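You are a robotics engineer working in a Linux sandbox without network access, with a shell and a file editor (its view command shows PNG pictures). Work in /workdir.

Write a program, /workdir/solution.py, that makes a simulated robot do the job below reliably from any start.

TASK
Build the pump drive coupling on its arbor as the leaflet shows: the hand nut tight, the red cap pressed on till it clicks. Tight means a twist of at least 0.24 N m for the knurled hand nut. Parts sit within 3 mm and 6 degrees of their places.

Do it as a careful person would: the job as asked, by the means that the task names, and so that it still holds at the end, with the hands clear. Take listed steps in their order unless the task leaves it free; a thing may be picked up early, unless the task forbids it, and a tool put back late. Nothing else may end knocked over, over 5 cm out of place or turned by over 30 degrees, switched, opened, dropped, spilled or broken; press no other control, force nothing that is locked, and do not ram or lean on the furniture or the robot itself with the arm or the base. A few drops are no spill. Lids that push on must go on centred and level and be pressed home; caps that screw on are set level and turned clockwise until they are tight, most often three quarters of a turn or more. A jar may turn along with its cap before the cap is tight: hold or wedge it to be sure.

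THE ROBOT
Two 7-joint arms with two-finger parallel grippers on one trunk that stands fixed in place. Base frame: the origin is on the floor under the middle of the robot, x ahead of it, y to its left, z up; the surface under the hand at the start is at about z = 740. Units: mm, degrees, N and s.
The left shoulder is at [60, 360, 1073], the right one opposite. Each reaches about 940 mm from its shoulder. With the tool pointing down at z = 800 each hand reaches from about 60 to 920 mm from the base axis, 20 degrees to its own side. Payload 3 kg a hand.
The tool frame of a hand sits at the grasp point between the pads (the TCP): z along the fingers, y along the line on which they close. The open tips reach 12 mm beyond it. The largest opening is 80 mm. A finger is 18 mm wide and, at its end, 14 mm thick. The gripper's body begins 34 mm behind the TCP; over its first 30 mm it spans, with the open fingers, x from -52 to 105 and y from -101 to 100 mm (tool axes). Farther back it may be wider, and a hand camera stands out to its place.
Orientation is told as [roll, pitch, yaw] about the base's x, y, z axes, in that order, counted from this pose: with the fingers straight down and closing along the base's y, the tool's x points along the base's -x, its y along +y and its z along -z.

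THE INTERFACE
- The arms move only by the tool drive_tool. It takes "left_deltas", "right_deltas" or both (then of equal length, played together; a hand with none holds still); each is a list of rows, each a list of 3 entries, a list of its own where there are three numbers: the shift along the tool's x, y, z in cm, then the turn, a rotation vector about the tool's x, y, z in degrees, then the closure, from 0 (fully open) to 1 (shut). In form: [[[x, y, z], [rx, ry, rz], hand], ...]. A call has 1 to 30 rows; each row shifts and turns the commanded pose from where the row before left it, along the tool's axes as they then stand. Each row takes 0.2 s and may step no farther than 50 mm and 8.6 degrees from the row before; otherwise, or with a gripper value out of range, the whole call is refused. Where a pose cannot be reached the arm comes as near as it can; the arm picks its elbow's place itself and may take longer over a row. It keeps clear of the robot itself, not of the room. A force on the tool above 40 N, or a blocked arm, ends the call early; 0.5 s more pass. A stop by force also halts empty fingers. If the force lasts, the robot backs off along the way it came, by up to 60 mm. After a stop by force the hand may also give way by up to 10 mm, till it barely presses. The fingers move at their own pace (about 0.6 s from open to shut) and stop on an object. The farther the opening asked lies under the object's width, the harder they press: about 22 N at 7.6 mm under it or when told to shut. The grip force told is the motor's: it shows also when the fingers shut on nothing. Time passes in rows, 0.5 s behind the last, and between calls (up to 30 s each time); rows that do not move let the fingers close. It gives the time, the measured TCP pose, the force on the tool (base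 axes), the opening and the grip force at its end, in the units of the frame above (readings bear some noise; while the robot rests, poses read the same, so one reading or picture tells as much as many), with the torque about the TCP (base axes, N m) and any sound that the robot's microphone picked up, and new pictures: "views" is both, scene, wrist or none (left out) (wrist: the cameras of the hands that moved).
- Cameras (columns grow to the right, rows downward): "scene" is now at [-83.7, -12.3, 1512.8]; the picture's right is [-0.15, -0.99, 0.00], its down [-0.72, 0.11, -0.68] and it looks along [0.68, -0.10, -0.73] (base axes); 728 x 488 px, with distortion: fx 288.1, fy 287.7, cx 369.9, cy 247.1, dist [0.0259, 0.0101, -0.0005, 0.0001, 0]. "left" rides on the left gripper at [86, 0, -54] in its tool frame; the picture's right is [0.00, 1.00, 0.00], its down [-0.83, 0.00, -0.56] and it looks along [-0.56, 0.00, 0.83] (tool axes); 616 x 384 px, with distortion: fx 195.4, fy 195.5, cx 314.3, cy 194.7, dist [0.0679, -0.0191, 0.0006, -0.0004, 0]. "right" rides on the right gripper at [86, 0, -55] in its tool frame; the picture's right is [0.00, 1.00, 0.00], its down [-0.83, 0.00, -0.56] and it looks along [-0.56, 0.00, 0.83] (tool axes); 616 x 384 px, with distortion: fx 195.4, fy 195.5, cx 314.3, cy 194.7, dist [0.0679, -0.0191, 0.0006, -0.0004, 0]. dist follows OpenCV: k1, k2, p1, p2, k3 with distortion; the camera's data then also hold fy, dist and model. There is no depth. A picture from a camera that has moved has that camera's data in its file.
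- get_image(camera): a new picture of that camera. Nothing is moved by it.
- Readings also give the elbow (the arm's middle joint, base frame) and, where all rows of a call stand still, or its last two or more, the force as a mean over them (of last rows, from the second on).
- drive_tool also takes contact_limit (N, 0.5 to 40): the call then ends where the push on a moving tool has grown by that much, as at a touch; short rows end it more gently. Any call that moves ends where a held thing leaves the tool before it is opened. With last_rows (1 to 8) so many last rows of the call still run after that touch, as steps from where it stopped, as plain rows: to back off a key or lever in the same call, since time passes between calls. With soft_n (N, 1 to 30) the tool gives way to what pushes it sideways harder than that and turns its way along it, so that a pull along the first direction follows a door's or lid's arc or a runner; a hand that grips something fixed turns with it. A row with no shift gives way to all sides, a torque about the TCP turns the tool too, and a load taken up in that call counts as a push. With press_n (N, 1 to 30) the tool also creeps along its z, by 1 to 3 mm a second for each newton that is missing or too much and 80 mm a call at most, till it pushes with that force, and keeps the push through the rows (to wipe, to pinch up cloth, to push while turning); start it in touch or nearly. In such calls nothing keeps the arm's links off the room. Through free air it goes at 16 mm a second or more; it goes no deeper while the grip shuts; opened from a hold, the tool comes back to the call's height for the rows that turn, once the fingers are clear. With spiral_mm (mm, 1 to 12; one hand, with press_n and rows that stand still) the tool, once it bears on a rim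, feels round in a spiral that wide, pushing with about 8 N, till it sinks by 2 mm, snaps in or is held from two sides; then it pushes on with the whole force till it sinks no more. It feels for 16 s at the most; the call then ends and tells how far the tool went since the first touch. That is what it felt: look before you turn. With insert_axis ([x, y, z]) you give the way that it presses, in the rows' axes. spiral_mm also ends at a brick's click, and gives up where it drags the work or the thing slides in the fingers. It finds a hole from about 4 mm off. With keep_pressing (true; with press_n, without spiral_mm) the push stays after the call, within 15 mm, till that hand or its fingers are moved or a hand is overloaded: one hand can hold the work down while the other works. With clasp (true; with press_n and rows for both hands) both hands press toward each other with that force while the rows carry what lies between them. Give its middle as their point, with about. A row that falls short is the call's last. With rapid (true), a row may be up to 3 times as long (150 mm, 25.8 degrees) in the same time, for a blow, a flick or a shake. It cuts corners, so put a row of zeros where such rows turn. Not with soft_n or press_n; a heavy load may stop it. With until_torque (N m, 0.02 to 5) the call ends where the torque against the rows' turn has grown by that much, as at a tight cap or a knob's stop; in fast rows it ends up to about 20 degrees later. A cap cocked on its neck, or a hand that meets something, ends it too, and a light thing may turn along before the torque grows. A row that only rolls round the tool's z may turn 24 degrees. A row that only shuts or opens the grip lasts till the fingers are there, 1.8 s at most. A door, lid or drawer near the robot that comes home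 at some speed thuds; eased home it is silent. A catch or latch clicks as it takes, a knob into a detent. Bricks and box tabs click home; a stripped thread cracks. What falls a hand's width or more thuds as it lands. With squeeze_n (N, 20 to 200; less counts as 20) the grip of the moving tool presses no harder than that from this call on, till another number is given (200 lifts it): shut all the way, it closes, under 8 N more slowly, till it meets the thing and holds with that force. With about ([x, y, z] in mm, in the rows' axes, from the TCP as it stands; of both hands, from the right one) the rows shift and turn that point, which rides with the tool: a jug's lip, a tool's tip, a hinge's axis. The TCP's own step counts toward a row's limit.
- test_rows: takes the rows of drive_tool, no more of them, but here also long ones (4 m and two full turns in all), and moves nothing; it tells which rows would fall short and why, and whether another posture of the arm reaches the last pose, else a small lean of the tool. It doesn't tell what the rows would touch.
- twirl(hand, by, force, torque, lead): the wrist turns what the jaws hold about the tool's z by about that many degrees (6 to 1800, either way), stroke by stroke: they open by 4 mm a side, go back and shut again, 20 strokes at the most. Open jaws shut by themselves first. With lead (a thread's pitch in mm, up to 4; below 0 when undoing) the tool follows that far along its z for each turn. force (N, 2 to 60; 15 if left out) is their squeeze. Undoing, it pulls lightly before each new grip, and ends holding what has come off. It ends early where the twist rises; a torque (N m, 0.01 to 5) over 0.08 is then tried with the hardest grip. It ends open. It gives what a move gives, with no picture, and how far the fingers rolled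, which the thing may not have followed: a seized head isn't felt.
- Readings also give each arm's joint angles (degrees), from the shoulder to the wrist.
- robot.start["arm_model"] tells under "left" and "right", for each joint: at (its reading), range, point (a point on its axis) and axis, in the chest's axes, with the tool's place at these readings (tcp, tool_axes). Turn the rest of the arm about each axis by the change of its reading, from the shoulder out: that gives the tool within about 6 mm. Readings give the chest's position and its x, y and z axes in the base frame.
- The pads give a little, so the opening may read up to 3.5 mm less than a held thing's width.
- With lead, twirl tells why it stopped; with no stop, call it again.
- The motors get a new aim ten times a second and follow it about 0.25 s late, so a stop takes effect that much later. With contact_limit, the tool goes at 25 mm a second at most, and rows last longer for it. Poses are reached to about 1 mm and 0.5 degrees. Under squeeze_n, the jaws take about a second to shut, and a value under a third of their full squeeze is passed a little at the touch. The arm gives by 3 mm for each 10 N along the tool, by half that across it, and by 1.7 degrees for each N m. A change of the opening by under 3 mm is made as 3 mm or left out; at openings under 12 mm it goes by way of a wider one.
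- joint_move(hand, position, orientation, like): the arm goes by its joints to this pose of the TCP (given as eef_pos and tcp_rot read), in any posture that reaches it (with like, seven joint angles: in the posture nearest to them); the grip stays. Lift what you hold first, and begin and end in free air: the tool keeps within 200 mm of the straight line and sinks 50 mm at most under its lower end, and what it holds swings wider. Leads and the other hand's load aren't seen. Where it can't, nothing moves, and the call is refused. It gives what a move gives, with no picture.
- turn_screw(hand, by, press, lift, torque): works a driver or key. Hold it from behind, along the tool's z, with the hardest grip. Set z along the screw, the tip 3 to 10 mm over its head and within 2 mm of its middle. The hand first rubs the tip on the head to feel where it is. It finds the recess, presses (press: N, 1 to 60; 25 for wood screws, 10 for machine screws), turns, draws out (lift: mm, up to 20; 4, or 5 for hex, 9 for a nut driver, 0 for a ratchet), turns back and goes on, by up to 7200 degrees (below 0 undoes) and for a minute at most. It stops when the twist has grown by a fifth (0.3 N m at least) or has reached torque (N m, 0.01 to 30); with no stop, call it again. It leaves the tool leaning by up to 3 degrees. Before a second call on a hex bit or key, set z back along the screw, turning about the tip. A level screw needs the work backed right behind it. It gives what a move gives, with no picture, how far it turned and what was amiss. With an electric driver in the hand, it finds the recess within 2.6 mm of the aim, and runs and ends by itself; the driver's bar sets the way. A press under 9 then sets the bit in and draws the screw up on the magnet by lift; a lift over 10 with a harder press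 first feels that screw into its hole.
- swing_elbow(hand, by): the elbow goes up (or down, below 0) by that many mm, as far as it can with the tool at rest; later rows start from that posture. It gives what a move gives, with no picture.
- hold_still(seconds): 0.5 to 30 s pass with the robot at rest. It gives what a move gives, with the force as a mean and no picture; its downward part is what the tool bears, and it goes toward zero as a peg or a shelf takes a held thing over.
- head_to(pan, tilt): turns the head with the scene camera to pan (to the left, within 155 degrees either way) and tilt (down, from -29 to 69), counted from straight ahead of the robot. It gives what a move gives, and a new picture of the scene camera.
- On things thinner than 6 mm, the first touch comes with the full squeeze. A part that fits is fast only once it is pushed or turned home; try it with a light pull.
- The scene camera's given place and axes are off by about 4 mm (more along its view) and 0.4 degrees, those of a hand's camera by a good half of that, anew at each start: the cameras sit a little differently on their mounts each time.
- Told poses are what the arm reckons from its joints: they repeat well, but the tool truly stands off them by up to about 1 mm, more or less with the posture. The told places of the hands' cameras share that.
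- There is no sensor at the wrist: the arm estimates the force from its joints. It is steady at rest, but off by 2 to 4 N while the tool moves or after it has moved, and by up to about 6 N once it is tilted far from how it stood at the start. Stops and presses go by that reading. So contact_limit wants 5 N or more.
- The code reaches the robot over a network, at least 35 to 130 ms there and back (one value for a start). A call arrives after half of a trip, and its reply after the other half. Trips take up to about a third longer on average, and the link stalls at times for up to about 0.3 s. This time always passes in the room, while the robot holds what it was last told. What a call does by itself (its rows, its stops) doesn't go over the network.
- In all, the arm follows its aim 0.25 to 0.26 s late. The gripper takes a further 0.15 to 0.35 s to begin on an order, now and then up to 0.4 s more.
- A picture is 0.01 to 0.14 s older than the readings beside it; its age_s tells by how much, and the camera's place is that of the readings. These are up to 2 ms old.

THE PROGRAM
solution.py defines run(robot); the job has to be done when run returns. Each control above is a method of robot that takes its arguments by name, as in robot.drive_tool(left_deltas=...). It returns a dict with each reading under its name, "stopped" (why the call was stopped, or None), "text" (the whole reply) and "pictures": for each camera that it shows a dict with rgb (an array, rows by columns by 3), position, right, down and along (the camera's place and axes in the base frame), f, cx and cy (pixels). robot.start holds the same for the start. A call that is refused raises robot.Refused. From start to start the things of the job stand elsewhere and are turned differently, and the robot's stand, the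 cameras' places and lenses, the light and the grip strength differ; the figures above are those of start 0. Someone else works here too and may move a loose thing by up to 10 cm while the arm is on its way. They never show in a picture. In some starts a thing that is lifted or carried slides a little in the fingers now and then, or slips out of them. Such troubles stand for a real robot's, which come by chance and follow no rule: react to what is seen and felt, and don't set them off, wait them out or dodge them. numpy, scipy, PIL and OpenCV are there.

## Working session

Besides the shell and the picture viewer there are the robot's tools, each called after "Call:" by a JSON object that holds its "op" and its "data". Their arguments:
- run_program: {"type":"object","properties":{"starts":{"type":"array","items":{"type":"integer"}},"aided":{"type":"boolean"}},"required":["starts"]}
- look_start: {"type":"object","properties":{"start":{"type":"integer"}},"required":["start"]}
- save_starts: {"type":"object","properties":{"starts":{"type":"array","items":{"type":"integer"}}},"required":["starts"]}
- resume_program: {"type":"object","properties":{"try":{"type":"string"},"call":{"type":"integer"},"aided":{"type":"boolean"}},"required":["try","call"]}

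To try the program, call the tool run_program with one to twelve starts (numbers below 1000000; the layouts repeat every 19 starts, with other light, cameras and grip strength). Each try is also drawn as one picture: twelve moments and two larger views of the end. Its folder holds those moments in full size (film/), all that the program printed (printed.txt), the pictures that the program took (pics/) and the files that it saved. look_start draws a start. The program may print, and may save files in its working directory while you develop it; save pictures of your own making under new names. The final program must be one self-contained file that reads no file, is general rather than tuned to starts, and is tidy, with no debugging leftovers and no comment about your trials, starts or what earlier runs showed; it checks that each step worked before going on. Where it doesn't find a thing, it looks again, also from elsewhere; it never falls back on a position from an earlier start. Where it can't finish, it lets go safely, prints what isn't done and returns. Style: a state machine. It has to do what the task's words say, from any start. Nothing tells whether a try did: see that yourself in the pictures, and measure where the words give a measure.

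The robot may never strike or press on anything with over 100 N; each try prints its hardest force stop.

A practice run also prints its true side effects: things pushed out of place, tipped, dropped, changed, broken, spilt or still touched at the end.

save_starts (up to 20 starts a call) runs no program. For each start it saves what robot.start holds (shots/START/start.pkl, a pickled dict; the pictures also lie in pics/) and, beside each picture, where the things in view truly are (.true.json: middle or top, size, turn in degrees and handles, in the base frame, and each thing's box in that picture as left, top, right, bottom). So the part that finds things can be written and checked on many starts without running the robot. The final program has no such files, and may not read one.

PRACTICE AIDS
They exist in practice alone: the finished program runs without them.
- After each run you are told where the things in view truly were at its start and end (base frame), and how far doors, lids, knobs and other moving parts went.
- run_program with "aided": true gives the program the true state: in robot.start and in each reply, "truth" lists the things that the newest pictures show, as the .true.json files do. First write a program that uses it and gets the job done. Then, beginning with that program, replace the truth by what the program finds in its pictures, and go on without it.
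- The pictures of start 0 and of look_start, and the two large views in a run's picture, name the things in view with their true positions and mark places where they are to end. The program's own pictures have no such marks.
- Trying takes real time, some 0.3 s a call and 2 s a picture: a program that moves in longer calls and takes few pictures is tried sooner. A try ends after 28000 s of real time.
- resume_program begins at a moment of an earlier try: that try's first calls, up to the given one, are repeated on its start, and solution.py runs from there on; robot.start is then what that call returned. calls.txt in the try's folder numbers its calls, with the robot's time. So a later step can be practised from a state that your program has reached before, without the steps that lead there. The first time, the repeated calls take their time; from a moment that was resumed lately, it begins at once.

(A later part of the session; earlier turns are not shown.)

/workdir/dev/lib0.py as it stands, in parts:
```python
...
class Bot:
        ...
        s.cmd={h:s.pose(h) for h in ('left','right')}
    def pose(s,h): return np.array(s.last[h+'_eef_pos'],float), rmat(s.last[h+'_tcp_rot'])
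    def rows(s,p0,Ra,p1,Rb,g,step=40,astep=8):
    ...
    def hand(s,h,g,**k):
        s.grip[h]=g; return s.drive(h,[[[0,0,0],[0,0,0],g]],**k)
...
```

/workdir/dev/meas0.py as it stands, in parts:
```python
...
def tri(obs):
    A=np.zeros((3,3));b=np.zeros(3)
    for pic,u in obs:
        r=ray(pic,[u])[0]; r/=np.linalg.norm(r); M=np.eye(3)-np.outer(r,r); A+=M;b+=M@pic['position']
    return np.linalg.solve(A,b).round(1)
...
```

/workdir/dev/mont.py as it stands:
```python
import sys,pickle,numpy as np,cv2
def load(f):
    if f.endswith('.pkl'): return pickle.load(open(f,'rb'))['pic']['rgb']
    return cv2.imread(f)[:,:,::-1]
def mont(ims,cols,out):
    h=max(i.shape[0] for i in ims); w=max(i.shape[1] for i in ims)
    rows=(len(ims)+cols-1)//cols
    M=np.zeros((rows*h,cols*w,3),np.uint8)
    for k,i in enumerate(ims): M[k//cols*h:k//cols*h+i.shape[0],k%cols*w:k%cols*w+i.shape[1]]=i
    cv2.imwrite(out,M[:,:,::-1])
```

View /tmp/a.png

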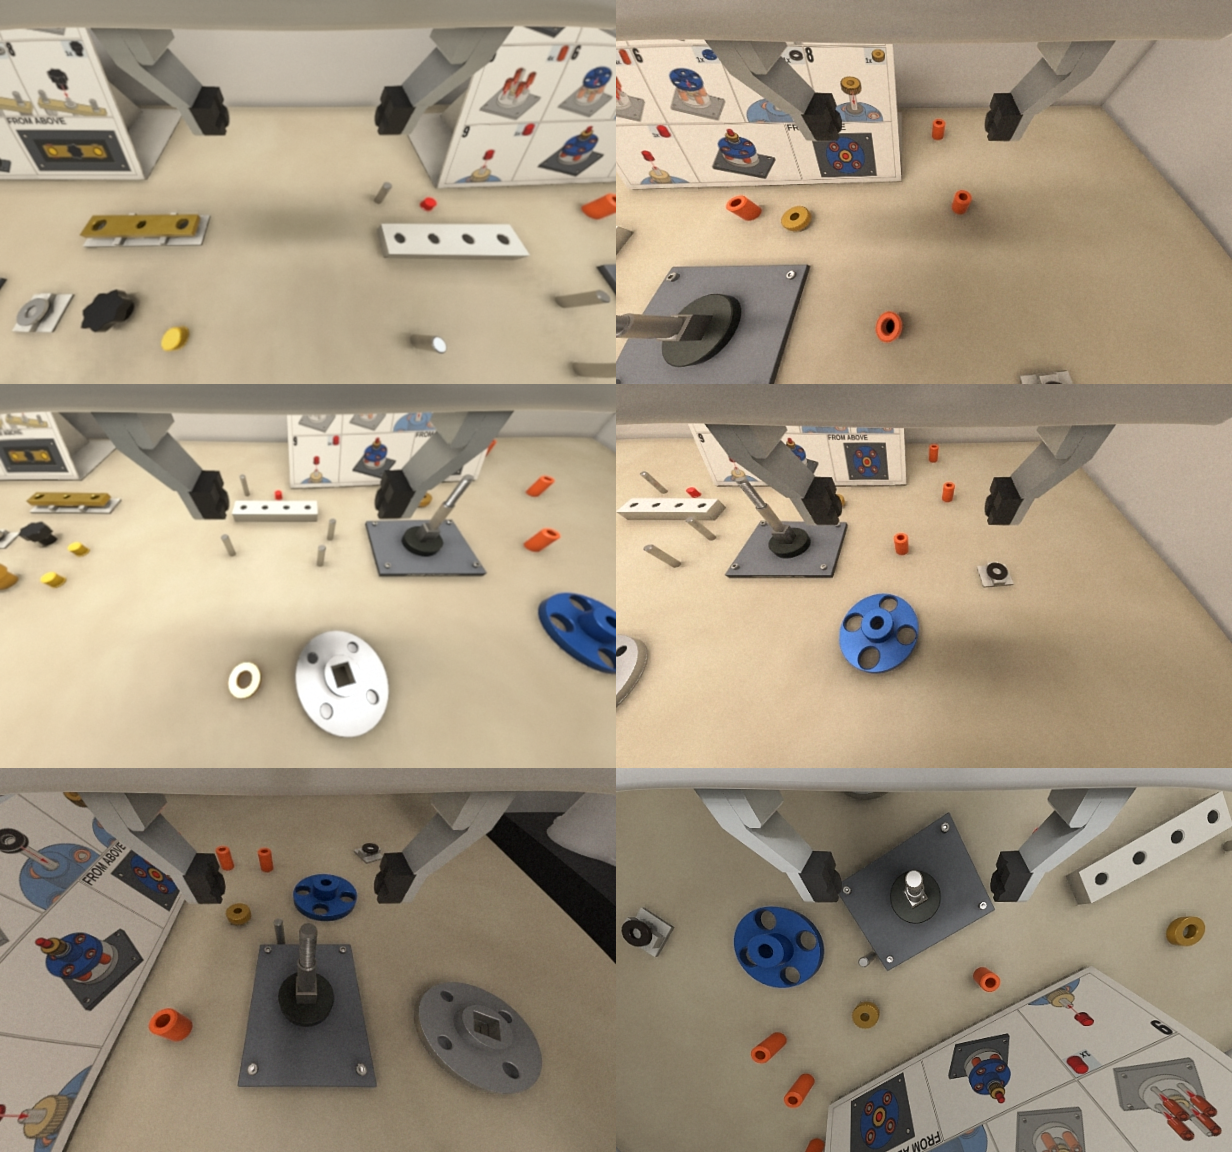

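```bash
cd /workdir; cat > dev/p10_geom.py <<'E'
# ---------------------------------------------------------------- geometry

UP = np.array([0.0, 0.0, 1.0])
FINGERS_DOWN = np.diag([-1.0, 1.0, -1.0])


def turn(vector):
    """Rotation matrix of a rotation vector in degrees."""
    return Rotation.from_rotvec(np.asarray(vector, float), degrees=True).as_matrix()


def rotvec(matrix):
    return Rotation.from_matrix(matrix).as_rotvec(degrees=True)


def wrap(angle, period=360.0):
    return (angle + period / 2) % period - period / 2


def heading(vector):
    return float(np.degrees(np.arctan2(vector[1], vector[0])))


def flat(angle):
    """Level unit vector with this heading."""
    return np.array([np.cos(np.radians(angle)), np.sin(np.radians(angle)), 0.0])


def norm(vector):
    return float(np.linalg.norm(vector))


def attitude(yaw, tilt=0.0):
    """Tool axes for a yaw and a tilt about the closing line; a tilt above 0 raises the camera."""
    return turn([0, 0, yaw]) @ turn([0, tilt, 0]) @ FINGERS_DOWN


class Pose:
    """A frame: its origin p and its axes R."""

    def __init__(self, p, R=None):
        self.p = np.array(p, float)
        self.R = np.eye(3) if R is None else np.array(R, float)

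    def __mul__(self, other):
        return Pose(self.out(other.p), self.R @ other.R)

    def inverse(self):
        return Pose(-self.R.T @ self.p, self.R.T)

    def out(self, points):
        return np.asarray(points, float) @ self.R.T + self.p

    def into(self, points):
        return (np.asarray(points, float) - self.p) @ self.R

    def shifted(self, shift):
        return Pose(self.p + shift, self.R)

    def raised(self, height):
        return self.shifted(height * UP)

    def nudged(self, six):
        """Shifted and turned along its own axes."""
        return self * Pose(six[:3], turn(six[3:]))

    @property
    def yaw(self):
        return heading(self.R[:, 0])


def upright(x, y, z, yaw=0.0):
    return Pose([x, y, z], turn([0, 0, yaw]))


class Solid:
    """A cylinder (one size: its radius) or a box (two half sizes) that stands along z."""

    def __init__(self, size, z0, z1, at=(0.0, 0.0), hole=False, foot=True):
        self.round = np.isscalar(size)
        self.half = np.array([size, size] if self.round else size, float)
        self.z0, self.z1, self.at = z0, z1, np.array(at, float)
        self.hole, self.foot = hole, foot

    def distance(self, points):
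        """Distance of points from the solid, below 0 inside it."""
        xy = points[..., :2] - self.at
        if self.round:
            side = np.linalg.norm(xy, axis=-1) - self.half[0]
        else:
            over = np.abs(xy) - self.half
            side = np.linalg.norm(np.maximum(over, 0), axis=-1) + np.minimum(over.max(-1), 0)
        end = np.maximum(self.z0 - points[..., 2], points[..., 2] - self.z1)
        return np.hypot(np.maximum(side, 0), np.maximum(end, 0)) + np.minimum(np.maximum(side, end), 0)

    def hides(self, points, eye, grow):
        """Which points have the solid, grown by so much, between them and the eye."""
        ray = eye - points
        ray = np.where(np.abs(ray) < 1e-9, 1e-9, ray)
        a, b = (self.z0 - grow - points[:, 2]) / ray[:, 2], (self.z1 + grow - points[:, 2]) / ray[:, 2]
        enter, leave = np.maximum(np.minimum(a, b), 0), np.minimum(np.maximum(a, b), 1)
        xy, half = points[:, :2] - self.at, self.half + grow
        if self.round:
            square = (ray[:, :2] ** 2).sum(1)
            middle = -(xy * ray[:, :2]).sum(1) / square
            reach = middle ** 2 - ((xy ** 2).sum(1) - half[0] ** 2) / square
            root = np.sqrt(np.maximum(reach, 0))
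            return np.maximum(enter, middle - root) < np.minimum(leave, middle + root)
        a, b = (-half - xy) / ray[:, :2], (half - xy) / ray[:, :2]
        return np.maximum(enter, np.minimum(a, b).max(1)) < np.minimum(leave, np.maximum(a, b).min(1))

    def outline(self, eye, step):
        """Points on the edges as seen from the eye, and the edges' directions there."""
        if self.round:
            radius = self.half[0]
            angle = np.linspace(0, 2 * np.pi, 4 * max(3, int(1.6 * radius / step)), endpoint=False)
            normal = np.c_[np.cos(angle), np.sin(angle)]
            rim = radius * normal
            away = eye[:2] - self.at
            corners = np.zeros((0, 2))
            if norm(away) > 1.3 * radius:
                side = np.arctan2(away[1], away[0]) + np.array([-1, 1]) * np.arccos(radius / norm(away))
                corners = radius * np.c_[np.cos(side), np.sin(side)]
        else:
            rim, normal = [], []
            for face in np.array([[1, 0], [0, 1], [-1, 0], [0, -1]]):
                along = np.abs(face[::-1])
                length = along @ self.half - 1.5
                for s in np.linspace(-length, length, max(3, int(2 * length / step))):
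                    rim.append(face * self.half + s * along)
                    normal.append(face)
            rim, normal = np.array(rim), np.array(normal, float)
            corners = np.array([[1, 1], [1, -1], [-1, 1], [-1, -1]]) * self.half
        rim = rim + self.at
        along = np.c_[-normal[:, 1], normal[:, 0], np.zeros(len(rim))]
        points, ways = [np.c_[rim, np.full(len(rim), self.z1)]], [along]
        if not self.hole:
            if self.foot:
                points.append(np.c_[rim, np.full(len(rim), self.z0)])
                ways.append(along)
            for z in np.arange(self.z0 + 2, self.z1 - 1.9, step):
                points.append(np.c_[corners + self.at, np.full(len(corners), z)])
                ways.append(np.tile(UP, (len(corners), 1)))
        return np.vstack(points), np.vstack(ways)


def hidden(points, eye, bodies, grow):
    """Which points are hidden from the eye by the bodies: pairs of solids and their pose."""
    mask = np.zeros(len(points), bool)
    for solids, pose in bodies:
        local, local_eye = pose.into(points), pose.into(eye)
        for solid in solids:
            if not solid.hole:
                mask |= solid.hides(local, local_eye, grow)
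    return mask


E
cat > dev/p00_head.py <<'E'
"""Builds the pump drive coupling on its arbor."""

import itertools

import cv2
import numpy as np
from scipy import ndimage
from scipy.spatial.transform import Rotation


E
cat > dev/p20_models.py <<'E'
# ---------------------------------------------------------------- the kit and the hand (mm)

BENCH = 740.0
DIAGONALS = [np.array(s) / np.sqrt(2) for s in ((1, 1), (-1, 1), (-1, -1), (1, -1))]
PIN_CIRCLE = 36.0

ARBOR = [Solid((60, 80), 0, 8), Solid(29, 8, 22), Solid((10, 10), 22, 44), Solid(8, 44, 90), Solid(6, 90, 127)]

SHAPES = {
    "drive hub": [Solid(52, 0, 12), Solid(20, 12, 26, foot=False), Solid((10.4, 10.4), 0, 26, hole=True)]
    + [Solid(6.6, 0, 12, PIN_CIRCLE * d, hole=True) for d in DIAGONALS],
    "collar": [Solid(17.5, 0, 10), Solid(8.8, 0, 10, hole=True)],
    "pin": [Solid(6, 0, 44)],
    "bush": [Solid(11.5, 0, 34), Solid(6.5, 0, 34, hole=True)],
    "pump hub": [Solid(52, 0, 10), Solid(19, 10, 32, foot=False), Solid(8.3, 0, 32, hole=True)]
    + [Solid(13, 0, 10, PIN_CIRCLE * d, hole=True) for d in DIAGONALS],
    "washer": [Solid(15.5, 0, 4), Solid(6.3, 0, 4, hole=True)],
    "nut": [Solid(17, 0, 16), Solid(6, 0, 16, hole=True)],
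    "cap": [Solid(8, 0, 14)],
}


def fingers(width):
    """The two fingers at this opening, in the tool's frame."""
    solids = []
    for side in (-1, 1):
        solids.append(Solid((9.5, 8), -10, 12, (0, side * (width / 2 + 7))))
        solids.append(Solid((11, 12), -40, -10, (0, side * (width / 2 + 15))))
    return solids


PALM = [Solid((23, 102), -126, -34)]


E
cat > dev/p30_view.py <<'E'
# ---------------------------------------------------------------- pictures and edge fitting

class View:
    """A picture with its camera. mount holds the camera's corrections; hand is the tool's pose."""

    def __init__(self, picture, mount=None, hand=None, width=80.0):
        self.rgb = picture["rgb"].astype(np.float32)
        self.smooth = cv2.GaussianBlur(self.rgb, (0, 0), 0.6)
        axes = np.array([picture["right"], picture["down"], picture["along"]], float).T
        self.told = Pose(picture["position"], Rotation.from_matrix(axes).as_matrix())
        self.focal = np.array([picture["f"], picture.get("fy", picture["f"])])
        self.centre = np.array([picture["cx"], picture["cy"]])
        self.dist = np.array(picture.get("dist", np.zeros(5)), float)
        self.size = np.array(self.rgb.shape[1::-1])
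        self.hand = hand
        self.blockers = [] if hand is None else [(fingers(width) + PALM, hand)]
        self.correct(np.zeros(6) if mount is None else mount)

    def correct(self, mount):
        self.camera = self.told.nudged(mount)
        self.eye = self.camera.p

    def project(self, points, camera=None):
        local = (camera or self.camera).into(points)
        xy = np.clip(local[..., :2] / np.maximum(local[..., 2:], 1.0), -1.75, 1.75)
        x, y = xy[..., 0], xy[..., 1]
        k1, k2, p1, p2, k3 = self.dist
        r2 = x * x + y * y
        gain = 1 + r2 * (k1 + r2 * (k2 + r2 * k3))
        bent = np.stack([x * gain + 2 * p1 * x * y + p2 * (r2 + 2 * x * x),
                         y * gain + p1 * (r2 + 2 * y * y) + 2 * p2 * x * y], -1)
        return np.where(r2[..., None] < 3.0, bent * self.focal + self.centre, -50.0)

    def inside(self, pixels, border=6):
        return ((pixels >= border) & (pixels < self.size - 1 - border)).all(-1)

    def sees(self, points, bodies=()):
        return self.inside(self.project(points)) & ~hidden(points, self.eye, self.blockers + list(bodies), 1.5)

    def sample(self, image, pixels):
        shape = pixels.shape[:-1]
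        flat_pixels = pixels.reshape(-1, 2).astype(np.float32)
        pad = -len(flat_pixels) % 1024
        grid = np.vstack([flat_pixels, np.zeros((pad, 2), np.float32)]).reshape(-1, 1024, 2)
        values = cv2.remap(image, grid, None, cv2.INTER_LINEAR, borderMode=cv2.BORDER_REPLICATE)
        return values.reshape(-1, *image.shape[2:])[:len(flat_pixels)].reshape(*shape, *image.shape[2:])

    def edge_points(self, solids, pose, bodies=(), spacing=3.0):
        """The model's edge points that are in view (model frame), their pixels and their normals."""
        eye = pose.into(self.eye)
        step = max(1.2, spacing * norm(eye) / self.focal[0])
        points, ways = map(np.vstack, zip(*[solid.outline(eye, step) for solid in solids]))
        keep = ~hidden(points, eye, [(solids, Pose(np.zeros(3)))], -0.15) & self.sees(pose.out(points), bodies)
        points, ways = points[keep], ways[keep]
        pixels = self.project(pose.out(points))
        along = self.project(pose.out(points + 0.5 * ways)) - pixels
        along /= np.linalg.norm(along, axis=1, keepdims=True) + 1e-9
        return points, pixels, np.c_[-along[:, 1], along[:, 0]]

    def find_edges(self, pixels, normals, reach):
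        """Offset along each normal to the likeliest edge within reach, and that edge's contrast."""
        offsets = np.arange(-np.ceil(reach) - 1, np.ceil(reach) + 1.1, 0.5)
        tangents = np.c_[normals[:, 1], -normals[:, 0]]
        spots = (pixels[:, None, None] + offsets[None, :, None, None] * normals[:, None, None]
                 + np.array([-1.0, 0.0, 1.0])[None, None, :, None] * tangents[:, None, None])
        profile = self.sample(self.smooth, spots).mean(2)
        slope = np.linalg.norm(profile[:, 2:] - profile[:, :-2], axis=-1)
        slope /= 20 + profile.mean((1, 2))[:, None]
        peak = (slope[:, 1:-1] >= slope[:, 2:]) & (slope[:, 1:-1] > slope[:, :-2])
        rank = peak * np.sqrt(slope[:, 1:-1]) * np.exp(-0.7 * (offsets[2:-2] / reach) ** 2)
        best, rows = rank.argmax(1), np.arange(len(pixels))
        before, at, after = slope[rows, best], slope[rows, best + 1], slope[rows, best + 2]
        fraction = np.clip(0.5 * (after - before) / np.maximum(2 * at - before - after, 1e-6), -0.5, 0.5)
        return offsets[2:-2][best] + 0.5 * fraction, at * peak[rows, best]


class Fit:
    """A fitted pose, the share of the model's edges that the pictures bear out, and their number."""

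    def __init__(self, pose, support=0.0, count=0, mount=None):
        self.pose, self.support, self.count, self.mount = pose, support, count, mount


def fit_model(views, solids, pose, slack, bodies=(), reaches=(5, 3, 2, 1.5, 1.5), mount_slack=None):
    """Moves a model till its edges lie on those of the views.

    slack tells how far the pose may be off along and about its own axes (0: not at all).
    With mount_slack, the corrections of the views' camera are fitted as well.
    """
    slack = np.r_[slack, np.zeros(6) if mount_slack is None else mount_slack].astype(float)
    free = np.flatnonzero(slack)
    values = np.zeros(12)
    support, count = 0.0, 0

    def pixels_at(view, points, trial):
        camera = None if mount_slack is None else view.told.nudged(trial[6:])
        return view.project(pose.nudged(trial[:6]).out(points), camera)

    for reach in reaches:
        slopes, gaps, contrasts = [], [], []
        for view in views:
            if mount_slack is not None:
                view.correct(values[6:])
            points, pixels, normals = view.edge_points(solids, pose.nudged(values[:6]), bodies)
            if len(points):
                gap, contrast = view.find_edges(pixels, normals, reach)
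                slopes.append(np.stack([((pixels_at(view, points, values + 0.05 * np.eye(12)[k]) - pixels)
                                         * normals).sum(1) / 0.05 for k in free], 1))
                gaps.append(gap)
                contrasts.append(contrast)
        if sum(map(len, gaps)) < 8:
            return Fit(pose)
        slope, gap, contrast = np.vstack(slopes), np.concatenate(gaps), np.concatenate(contrasts)
        trust = np.clip((contrast - 0.02) / 0.10, 0, 1)
        change = np.zeros(len(free))
        for width in (reach, 0.6 * reach, 0.4 * reach, 0.3 * reach):
            weight = trust / (1 + ((gap - slope @ change) / width) ** 2) ** 2
            change = np.linalg.solve((slope.T * weight) @ slope + np.diag(slack[free] ** -2),
                                     (slope.T * weight) @ gap - values[free] / slack[free] ** 2)
        values[free] += change
        support = float(np.mean(trust * (np.abs(gap - slope @ change) < 0.9)))
        count = len(gap)
    if mount_slack is not None:
        for view in views:
            view.correct(values[6:])
    return Fit(pose.nudged(values[:6]), support, count, values[6:])


E
cat > dev/dv.py <<'E'
import glob,pickle,sys,os,json
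sys.path.insert(0,'/workdir/dev')
from mont import mont
for f in sorted(glob.glob('/workdir/dev/p[0-4][0-9]_*.py')): exec(compile(open(f).read(),f,'exec'))
def rd(L,h): return Pose(L[h+'_eef_pos'],Rotation.from_euler('xyz',L[h+'_tcp_rot'],degrees=True).as_matrix()@FINGERS_DOWN)
def LV(f,h,mount=None):
    d=pickle.load(open(f,'rb')); L=d['last']
    return View(d['pic'],mount,rd(L,h),L[h+'_width'])
def over(v,items,size=400,centre=None,half=None,bodies=()):
    px=[v.edge_points(s,p,bodies)[1] for s,p in items]; px=np.vstack(px) if px else np.zeros((0,2))
    if centre is None: 
        centre=(px.max(0)+px.min(0))/2 if len(px) else v.size/2
    if half is None: half=np.ptp(px,axis=0).max()/2+10 if len(px) else 190
    k=size/2/half; M=np.array([[-k,0,size/2+k*centre[0]],[0,-k,size/2+k*centre[1]]])
    im=cv2.warpAffine(v.rgb.astype(np.uint8),M,(size,size),flags=cv2.INTER_CUBIC)
    for q in px@M[:,:2].T+M[:,2]: cv2.circle(im,(int(q[0]*8),int(q[1]*8)),8,(0,255,0),-1,cv2.LINE_AA,3)
    return im
np.set_printoptions(precision=2,suppress=True,linewidth=200)
E
cat > dev/t1.py <<'E'
from dv import *
AX={15:(640,-115),12:(640,-15),4:(640,85),13:(690,-65)}
ims=[];M={}
for s,(ax,ay) in AX.items():
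  for h in('left','right'):
    vs=[LV(f'runs/005_start{s}/cal_{h}_{i}.pkl',h) for i in range(4)]
    f=fit_model(vs,ARBOR,upright(ax,ay,BENCH),[10,10,1,0,0,3],reaches=(9,7,5,3,2,1.5,1.5),mount_slack=[3,3,3,.4,.4,.4])
    print(s,h,f.pose.p,round(f.pose.yaw,2),round(f.support,2),f.count,f.mount); M[s,h]=(f.mount,f.pose.p,f.pose.yaw)
    if s==15 and h=='right': ims+=[over(v,[(ARBOR,f.pose)],700) for v in vs[:2]]
pickle.dump(M,open('dev/mounts.pkl','wb'))
mont(ims,2,'/tmp/a.png')
E
time python3 dev/t1.py
```

```text
15 left [ 635.66 -114.75  743.44] -0.27 0.68 1327 [ 0.72  4.97 -3.5   0.67 -0.17  0.58]
15 right [ 634.07 -114.84  741.69] 0.25 0.74 1304 [-2.04  7.72 -3.39  0.95  0.01 -0.12]
12 left [635.77 -14.89 742.29] -0.54 0.66 1356 [-0.99  6.17  1.11  1.11  0.08  0.45]
12 right [633.55 -13.93 742.96] 0.78 0.6 1369 [-1.32  3.79  2.14  0.54  0.36 -0.35]
4 left [635.07  84.68 742.77] -0.54 0.67 1369 [0.3  4.99 2.23 1.19 0.03 0.32]
4 right [636.5   84.03 741.7 ] -0.23 0.55 1400 [-0.01  1.29  5.69 -0.25  0.03  0.17]
13 left [684.85 -65.32 742.43] -0.41 0.6 1334 [ 1.21  2.52 -3.48  0.7  -0.04  0.19]
13 right [686.22 -62.62 742.45] 0.18 0.73 1344 [ 1.5   6.23  0.23  0.83 -0.19 -0.08]
real	0m2.351s
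user	0m2.211s
sys	0m0.154s
```

View /tmp/a.png

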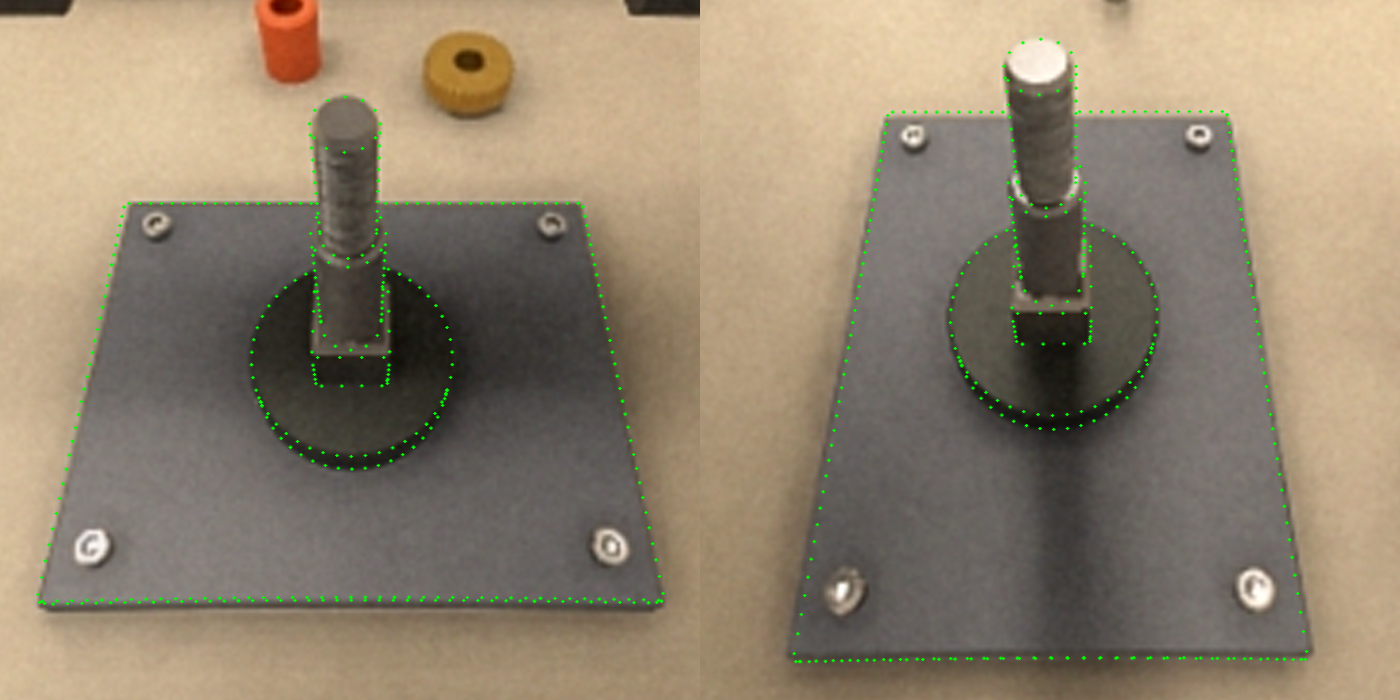

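```bash
cd /workdir; cat > dev/dims.py <<'E'
from dv import *
def bundle(solids,groups,dims,iters=(6,4,3,2,2,1.5,1.5,1.5),pslack=(10,10,.4,0.01,0.01,3),mslack=(3,3,3,.3,.3,.3),verbose=True):
    """groups: list of dict(views,pose,mount); dims: {name:[(k,'hx'|'hy'|'r'|'z0'|'z1'|'at')...]}"""
    names=list(dims); nd=len(names); G=len(groups)
    for g in groups: g['v']=np.r_[np.zeros(6),g.get('mount',np.zeros(6))]; g['v0']=g['v'].copy() if mslack[0]<.1 else np.zeros(12)
    sl=np.r_[pslack,mslack]
    for reach in iters:
        J=[];r=[];c=[];ids=[]
        for gi,g in enumerate(groups):
            for v in g['views']:
                v.correct(g['v'][6:]); pose=g['pose'].nudged(g['v'][:6])
                P,px,n=v.edge_points(solids,pose,g.get('bodies',()))
                if not len(P): continue
                gap,con=v.find_edges(px,n,reach)
                A=np.zeros((len(P),nd+12*G))
                for k in range(12):
                    t=g['v']+.05*np.eye(12)[k]
                    A[:,nd+12*gi+k]=((v.project(g['pose'].nudged(t[:6]).out(P),v.told.nudged(t[6:]))-px)*n).sum(1)/.05
                own=np.full(len(P),-1)
                for k,s in enumerate(solids):
                    q=P[:,:2]-s.at
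                    on=(np.abs(np.linalg.norm(q,axis=1)-s.half[0])<1e-6) if s.round else (np.abs((np.abs(q)-s.half).max(1))<1e-6)
                    own[on&(P[:,2]>=s.z0-1e-6)&(P[:,2]<=s.z1+1e-6)]=k
                for j,nm in enumerate(names):
                    D=np.zeros_like(P)
                    for k,w in dims[nm]:
                        s=solids[k]; m=own==k; q=(P[:,:2]-s.at)/s.half
                        if w in('hx','r'): D[m,0]+=q[m,0]
                        if w in('hy','r'): D[m,1]+=q[m,1]
                        if w=='z0': D[m&(np.abs(P[:,2]-s.z0)<1e-6),2]+=1
                        if w=='z1': D[m&(np.abs(P[:,2]-s.z1)<1e-6),2]+=1
                        if w=='at': D[m,:2]+=s.at/norm(s.at)
                        if w=='ax': D[m,0]+=np.sign(s.at[0])
                        if w=='ay': D[m,1]+=np.sign(s.at[1])
                    A[:,j]=((v.project(pose.out(P+.05*D))-px)*n).sum(1)/.05
                J.append(A);r.append(gap);c.append(con);ids.append(own)
        J=np.vstack(J);r=np.concatenate(r);c=np.concatenate(c);ids=np.concatenate(ids)
        pr=np.r_[np.full(nd,1.),np.tile(sl,G)]**-2.; cur=np.r_[np.zeros(nd),np.concatenate([g['v']-g['v0'] for g in groups])]
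        x=np.zeros(J.shape[1]); tr=np.clip((c-.02)/.1,0,1)
        for wd in (reach,.6*reach,.4*reach,.3*reach):
            w=tr/(1+((r-J@x)/wd)**2)**2
            x=np.linalg.solve((J.T*w)@J+np.diag(pr),(J.T*w)@r-cur*pr)
        for gi,g in enumerate(groups): g['v']+=x[nd+12*gi:nd+12*gi+12]
        for j,nm in enumerate(names):
            for k,w in dims[nm]:
                s=solids[k]
                if w in('hx','r'): s.half[0]+=x[j]
                if w in('hy','r'): s.half[1]+=x[j]
                if w=='z0': s.z0+=x[j]
                if w=='z1': s.z1+=x[j]
                if w=='at': s.at=s.at+x[j]*s.at/norm(s.at)
                if w=='ax': s.at[0]+=x[j]*np.sign(s.at[0])
                if w=='ay': s.at[1]+=x[j]*np.sign(s.at[1])
    e=r-J@x
    for k,s in enumerate(solids):
        m=ids==k
        if verbose and m.any(): print('  ',k,s.half,round(s.z0,2),round(s.z1,2),s.at,'n',m.sum(),'sup',round(np.mean(tr[m]*(abs(e[m])<.9)),2),'mad',round(np.median(abs(e[m&(tr>.5)])),2))
    for g in groups: g['fit']=g['pose'].nudged(g['v'][:6])
E
cat > dev/t2.py <<'E'
from dims import *
AX={15:(635,-115),12:(635,-15),4:(635,85),13:(685,-65)}
gs=[dict(key=(s,h),views=[LV(f'runs/005_start{s}/cal_{h}_{i}.pkl',h) for i in range(4)],pose=upright(ax,ay,BENCH)) for s,(ax,ay) in AX.items() for h in('left','right')]
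S=[Solid((62, 80), 0, 8), Solid(29, 8, 22), Solid((10, 10), 22, 44), Solid(8, 44, 90), Solid(6, 90, 127)]
bundle(S,gs,dict(a=[(0,'hx')],b=[(0,'hy')],c=[(0,'z1'),(1,'z0')],d=[(1,'r')],e=[(1,'z1'),(2,'z0')],f=[(2,'r')],g=[(2,'z1'),(3,'z0')],h=[(3,'r')],i=[(3,'z1'),(4,'z0')],j=[(4,'r')],k=[(4,'z1')]),iters=(9,7,5,4,3,3,2,2,2,1.5,1.5,1.5))
for g in gs: print(g['key'],g['fit'].p,g['v'][5:])
pickle.dump({g['key']:(g['v'][6:],g['fit'].p,g['fit'].yaw) for g in gs},open('dev/mounts.pkl','wb'))
g=gs[1]
mont([over(v,[(S,g['fit'])],700) for v in g['views'][1::2]],2,'/tmp/a.png')
E
time python3 dev/t2.py
```

```text
   0 [64.91 83.46] 0 1.88 [0. 0.] n 5454 sup 0.94 mad 0.15
   1 [30.87 30.87] 1.88 17.88 [0. 0.] n 2188 sup 0.79 mad 0.41
   2 [10.38 10.38] 17.88 41.94 [0. 0.] n 996 sup 0.75 mad 0.3
   3 [7.96 7.96] 41.94 85.32 [0. 0.] n 1181 sup 0.72 mad 0.37
   4 [5.97 5.97] 85.32 124.77 [0. 0.] n 1226 sup 0.69 mad 0.43
(15, 'left') [ 635.14 -114.84  740.06] [ 0.25  0.25 -0.81 -6.84 -0.13  0.07  0.15]
(15, 'right') [ 633.8  -114.92  739.6 ] [ 0.02 -1.99  2.31 -8.4  -0.01 -0.09  0.07]
(12, 'left') [635.55 -14.88 739.81] [ 0.14 -0.88  0.47 -3.89  0.12  0.09  0.09]
(12, 'right') [633.66 -14.03 739.95] [ 0.11 -0.85 -0.56 -4.09 -0.04  0.09  0.05]
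(4, 'left') [634.93  84.45 740.22] [-0.19  0.87 -0.75 -1.64  0.2  -0.04  0.03]
(4, 'right') [635.19  84.1  739.98] [-0.16  0.74 -0.58  1.66 -0.09 -0.15  0.08]
(13, 'left') [684.84 -65.19 740.32] [-0.17  1.64 -3.07 -8.2  -0.16 -0.08  0.04]
(13, 'right') [686.04 -62.65 740.43] [ 0.14  1.33  0.79 -4.72 -0.17 -0.19  0.06]
real	0m3.891s
user	0m5.391s
sys	0m0.307s
```

View /tmp/a.png

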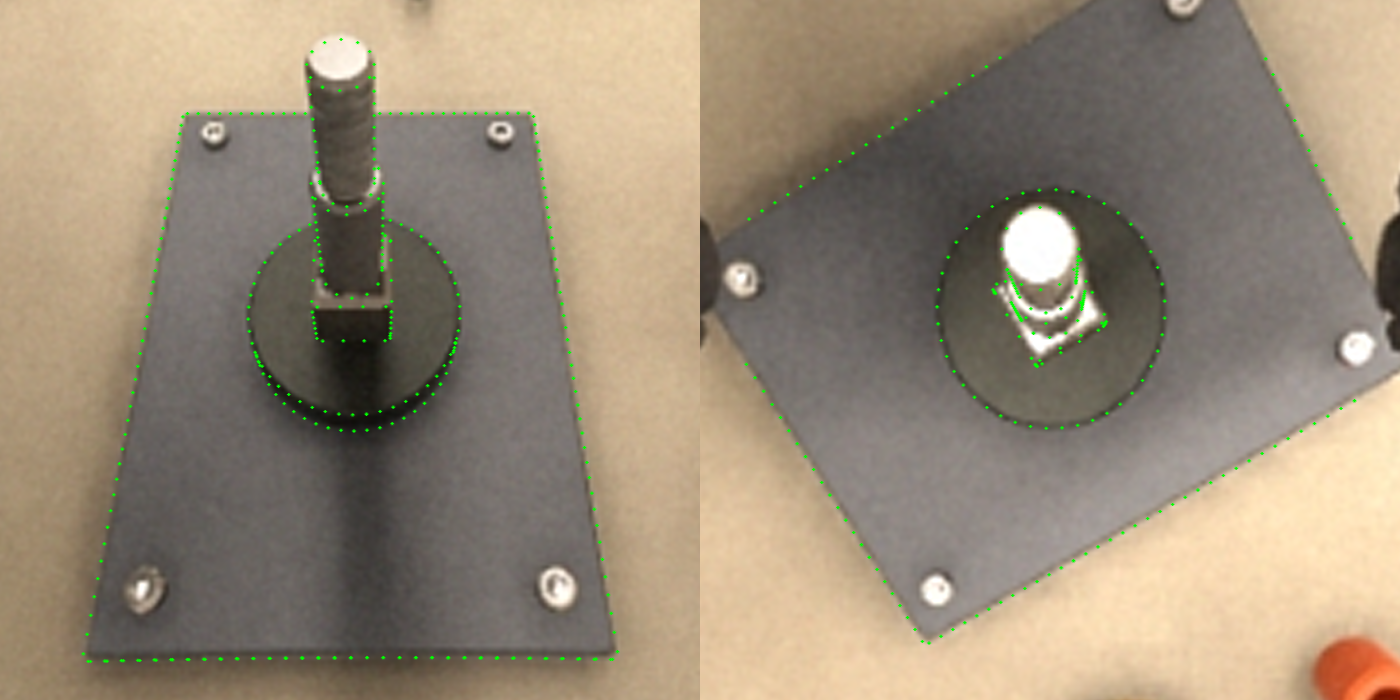

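```bash
cd /workdir; cat > dev/t2.py <<'E'
from dims import *
M=pickle.load(open('dev/mounts.pkl','rb'))
gs=[]
for (s,h),(m,p,yaw) in M.items():
    vs=[LV(f,h) for f in sorted(glob.glob(f'runs/005_start{s}/*_{h}_*.pkl'))]
    vs=[v for v in vs if norm(v.eye-p)<330 and v.inside(v.project(p),60)]
    gs.append(dict(key=(s,h),views=vs,pose=upright(*p[:2],BENCH),mount=np.r_[m[:2],m[2]+4.5,0,0,0]))
print([len(g['views']) for g in gs])
S=[Solid((62, 80), 0, 8), Solid(30, 8, 22), Solid((10, 10), 22, 45), Solid(7.8, 45, 88), Solid(5.9, 88, 127)]
D=dict(a=[(0,'hx')],b=[(0,'hy')],d=[(1,'r')],e=[(1,'z1'),(2,'z0')],f=[(2,'r')],g=[(2,'z1'),(3,'z0')],h=[(3,'r')],i=[(3,'z1'),(4,'z0')],j=[(4,'r')],k=[(4,'z1')])
bundle(S,gs,D,iters=(6,5,4,3,3,2,2,2,1.5,1.5,1.5))
for g in gs: g['pose']=g['fit']; g['mount']=g['v'][6:]
D['c']=[(0,'z1'),(1,'z0')]
bundle(S,gs,D,iters=(2,2,2,1.5,1.5,1.5))
for g in gs: print(g['key'],g['fit'].p,round(g['fit'].yaw,2),g['v'][6:])
pickle.dump({g['key']:(g['v'][6:],g['fit'].p,g['fit'].yaw) for g in gs},open('dev/mounts2.pkl','wb'))
g=gs[1]
mont([over(v,[(S,g['fit'])],700) for v in g['views'][1:4:2]],2,'/tmp/a.png')
E
time python3 dev/t2.py
```

```text
[8, 6, 9, 6, 8, 7, 8, 5]
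   0 [61.99 79.95] 0 8 [0. 0.] n 8880 sup 0.89 mad 0.26
   1 [29.75 29.75] 8 21.81 [0. 0.] n 3302 sup 0.74 mad 0.4
   2 [9.99 9.99] 21.81 45.21 [0. 0.] n 1521 sup 0.73 mad 0.31
   3 [7.76 7.76] 45.21 87.05 [0. 0.] n 1459 sup 0.69 mad 0.36
   4 [5.79 5.79] 87.05 124.9 [0. 0.] n 1350 sup 0.7 mad 0.44
   0 [61.83 79.79] 0 8.94 [0. 0.] n 8789 sup 0.89 mad 0.19
   1 [29.77 29.77] 8.94 22.46 [0. 0.] n 3261 sup 0.76 mad 0.39
   2 [9.99 9.99] 22.46 45.87 [0. 0.] n 1514 sup 0.72 mad 0.32
   3 [7.72 7.72] 45.87 87.59 [0. 0.] n 1457 sup 0.68 mad 0.38
   4 [5.77 5.77] 87.59 125.45 [0. 0.] n 1351 sup 0.69 mad 0.44
(15, 'left') [ 635.2  -114.63  740.49] 0.0 [ 0.56 -0.1  -3.45 -0.35 -0.07  0.35]
(15, 'right') [ 633.86 -115.04  740.16] 0.02 [-2.06  3.47 -4.56 -0.1  -0.04  0.07]
(12, 'left') [635.71 -14.75 740.27] -0.08 [-0.56  1.   -0.28 -0.12 -0.01  0.22]
(12, 'right') [633.74 -14.06 740.63] 0.04 [-1.02  0.55 -0.69 -0.19  0.15  0.1 ]
(4, 'left') [635.03  84.58 741.04] -0.14 [0.46 0.34 1.75 0.05 0.04 0.05]
(4, 'right') [635.33  83.94 740.7 ] 0.01 [ 0.54  0.63  5.14 -0.22 -0.08 -0.06]
(13, 'left') [684.9  -65.21 740.85] -0.04 [ 1.6  -1.87 -4.53 -0.3  -0.07 -0.13]
(13, 'right') [686.15 -62.86 741.2 ] 0.19 [ 1.27  1.91 -1.19 -0.29 -0.15  0.01]
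real	0m7.251s
user	0m9.239s
sys	0m0.530s
```

View /tmp/a.png

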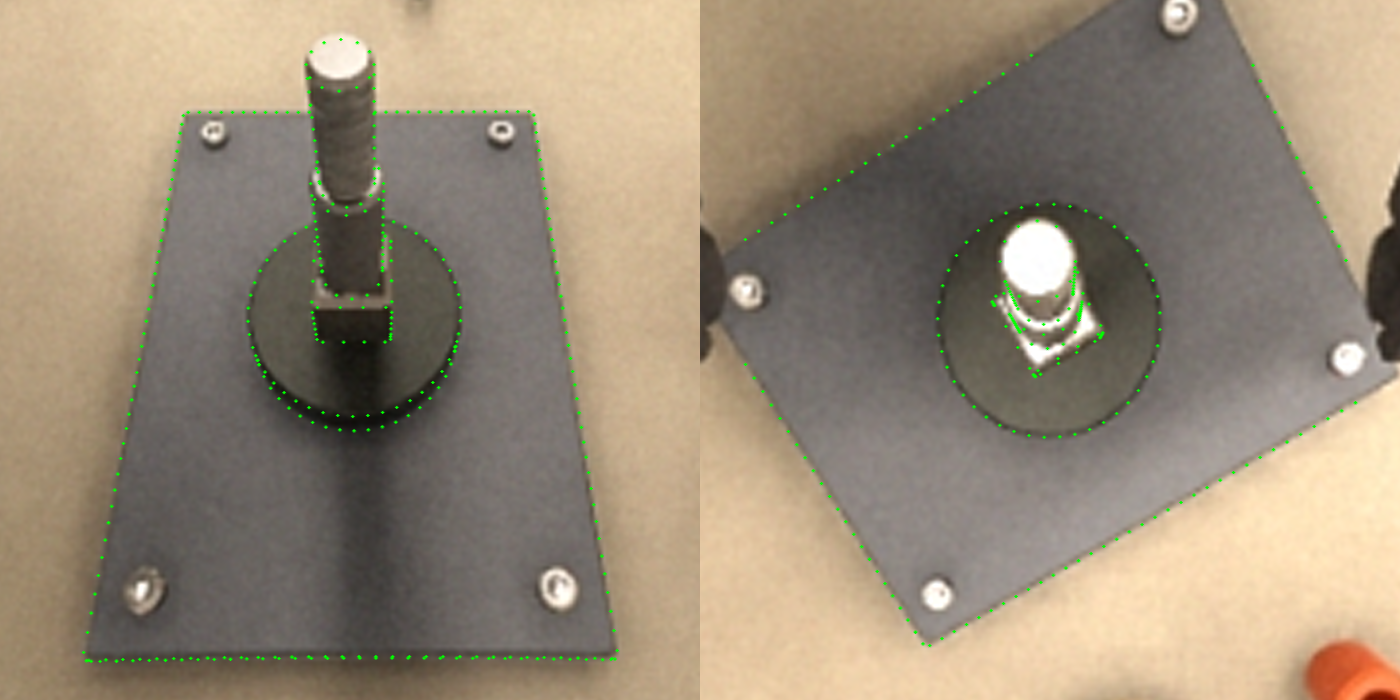

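```bash
cd /workdir; cat > dev/t3.py <<'E'
from dims import *
M=pickle.load(open('dev/mounts2.pkl','rb'))
NM={'square-bore drive hub':'drive hub','spacer collar':'collar','drive pin':'pin','coupling bush':'bush','pump-side hub':'pump hub','thrust washer':'washer','knurled hand nut':'nut','thread guard cap':'cap'}
G={k:[] for k in SHAPES}
for (s,h),(m,p,yaw) in M.items():
    T=pickle.load(open(f'runs/005_start{s}/truth.pkl','rb'))
    vs=[LV(f,h,m) for f in sorted(glob.glob(f'runs/005_start{s}/*_{h}_*.pkl'))]
    for t in T:
        if t['name'] not in NM: continue
        P=upright(*t['centre'][:2],t['foot_top_z'][0],t['yaw'])
        w=[v for v in vs if norm(v.eye-P.p)<260 and v.sees(P.p[None]+[0,0,10])[0] and v.inside(v.project(P.p),40)]
        if len(w)>=2: G[NM[t['name']]].append(dict(key=(s,h),views=w,pose=P,mount=m,bodies=[(ARBOR,upright(*p))]))
ims=[]
for k,gs in G.items():
    S=SHAPES[k]; print(k,len(gs))
    D=dict(a=[(0,'r')],b=[(0,'z1')])
    if 'hub' in k: D=dict(a=[(0,'r')],b=[(0,'z1'),(1,'z0')]+[(i,'z1') for i in range(3,7)],c=[(1,'r')],d=[(1,'z1'),(2,'z1')],e=[(2,'r')],f=[(i,'r') for i in range(3,7)],g=[(i,'at') for i in range(3,7)])
    elif len(S)>1: D=dict(a=[(0,'r')],b=[(0,'z1'),(1,'z1')],c=[(1,'r')])
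    bundle(S,gs,D,iters=(4,3,2,2,1.5,1.5,1.5),pslack=(3,3,.3,.01,.01,5 if 'hub' in k else .01),mslack=[.01]*6)
    print(np.array([np.r_[g['fit'].p-g['pose'].p,g['v'][5]] for g in gs]).T)
    g=gs[0]; v=min(g['views'],key=lambda v:norm(v.eye-g['fit'].p)); ims.append(over(v,[(S,g['fit'])],400))
mont(ims,4,'/tmp/a.png')
v=LV('runs/005_start15/cal_right_3.pkl','right',M[15,'right'][0]); P=np.array([[634,-115,866.]])
print(v.hand.into(P),v.hand.into(v.eye),[s.hides(v.hand.into(P),v.hand.into(v.eye),1.5) for s in v.blockers[0][0]])
E
time python3 dev/t3.py | grep -v "^   [456]"
```

```text
drive hub 4
   0 [51.84 51.84] 0 11.48 [0. 0.] n 1753 sup 0.72 mad 0.21
   1 [19.77 19.77] 11.48 25.45 [0. 0.] n 647 sup 0.7 mad 0.37
   2 [10.6 10.6] 0 25.45 [0. 0.] n 318 sup 0.98 mad 0.23
   3 [6.38 6.38] 0 11.48 [26.31 26.31] n 155 sup 0.75 mad 0.46
[[-0.09  1.17  0.81  0.31]
 [-0.08  0.32 -0.22 -0.59]
 [ 0.19 -0.15  0.12  0.07]
 [-0.12  0.68 -0.73  0.16]]
collar 3
   0 [17.55 17.55] 0 9.92 [0. 0.] n 797 sup 0.85 mad 0.28
   1 [8.96 8.96] 0 9.92 [0. 0.] n 248 sup 0.79 mad 0.37
[[ 0.47  0.86  0.79]
 [-0.26 -0.64  0.16]
 [-0.01 -0.06 -0.14]
 [ 0.   -0.    0.  ]]
pin 13
   0 [5.87 5.87] 0 42.8 [0. 0.] n 2524 sup 0.66 mad 0.24
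[[ 0.02  0.6   0.49  0.23  0.92  0.44 -1.26  0.65  0.3  -0.14  0.14  0.86  0.43]
 [ 0.37 -0.32  0.52 -0.41  0.02 -0.12  0.15 -1.05 -0.02 -0.42 -0.79 -1.05 -1.05]
 [-0.    0.02  0.09 -0.1  -0.04 -0.01  0.06  0.13  0.12  0.1   0.04 -0.    0.12]
 [-0.   -0.   -0.   -0.    0.    0.   -0.    0.    0.    0.    0.    0.    0.  ]]
bush 7
   0 [11.83 11.83] 0 32.24 [0. 0.] n 1962 sup 0.87 mad 0.35
   1 [6.07 6.07] 0 32.24 [0. 0.] n 442 sup 0.83 mad 0.41
[[-1.27  0.67  1.08  0.94  0.97  2.01  1.34]
 [-0.1  -1.03 -1.1  -0.99 -0.61  1.94  2.17]
 [ 0.    0.12  0.27 -0.09  0.03  0.4   0.64]
 [ 0.    0.    0.    0.    0.   -0.   -0.  ]]
pump hub 3
   0 [51.77 51.77] 0 11.58 [0. 0.] n 1291 sup 0.96 mad 0.18
   1 [19.94 19.94] 11.58 31.07 [0. 0.] n 518 sup 0.73 mad 0.39
   2 [8.42 8.42] 0 31.07 [0. 0.] n 164 sup 0.71 mad 0.43
   3 [13.55 13.55] 0 11.58 [26.12 26.12] n 249 sup 0.71 mad 0.32
[[-1.25 -1.07  0.12]
 [-0.16  0.86 -0.15]
 [-0.58 -0.03  0.14]
 [ 0.54  0.17 -0.26]]
washer 4
   0 [15.9 15.9] 0 2.96 [0. 0.] n 816 sup 0.9 mad 0.28
   1 [6.43 6.43] 0 2.96 [0. 0.] n 214 sup 0.81 mad 0.4
[[-1.06 -1.34  1.15  1.81]
 [-0.7   0.14 -1.28  1.74]
 [-0.36  0.06 -0.08  0.36]
 [-0.   -0.    0.   -0.  ]]
nut 3
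   0 [16.7 16.7] 0 15.91 [0. 0.] n 486 sup 0.64 mad 0.46
   1 [5.94 5.94] 0 15.91 [0. 0.] n 108 sup 1.0 mad 0.12
[[-1.19  0.4   0.89]
 [ 0.31 -0.2  -0.73]
 [ 0.05  0.05 -0.2 ]
 [-0.   -0.    0.  ]]
cap 2
   0 [8.35 8.35] 0 12.83 [0. 0.] n 369 sup 0.8 mad 0.38
[[ 0.53 -0.17]
 [-0.07 -0.36]
 [-0.1   0.07]
 [-0.    0.  ]]
[[-31.21   2.17  23.35]] [ 84.63  -1.58 -61.12] [array([False]), array([False]), array([False]), array([False]), array([False])]
real	0m4.409s
user	0m7.044s
sys	0m0.352s
```

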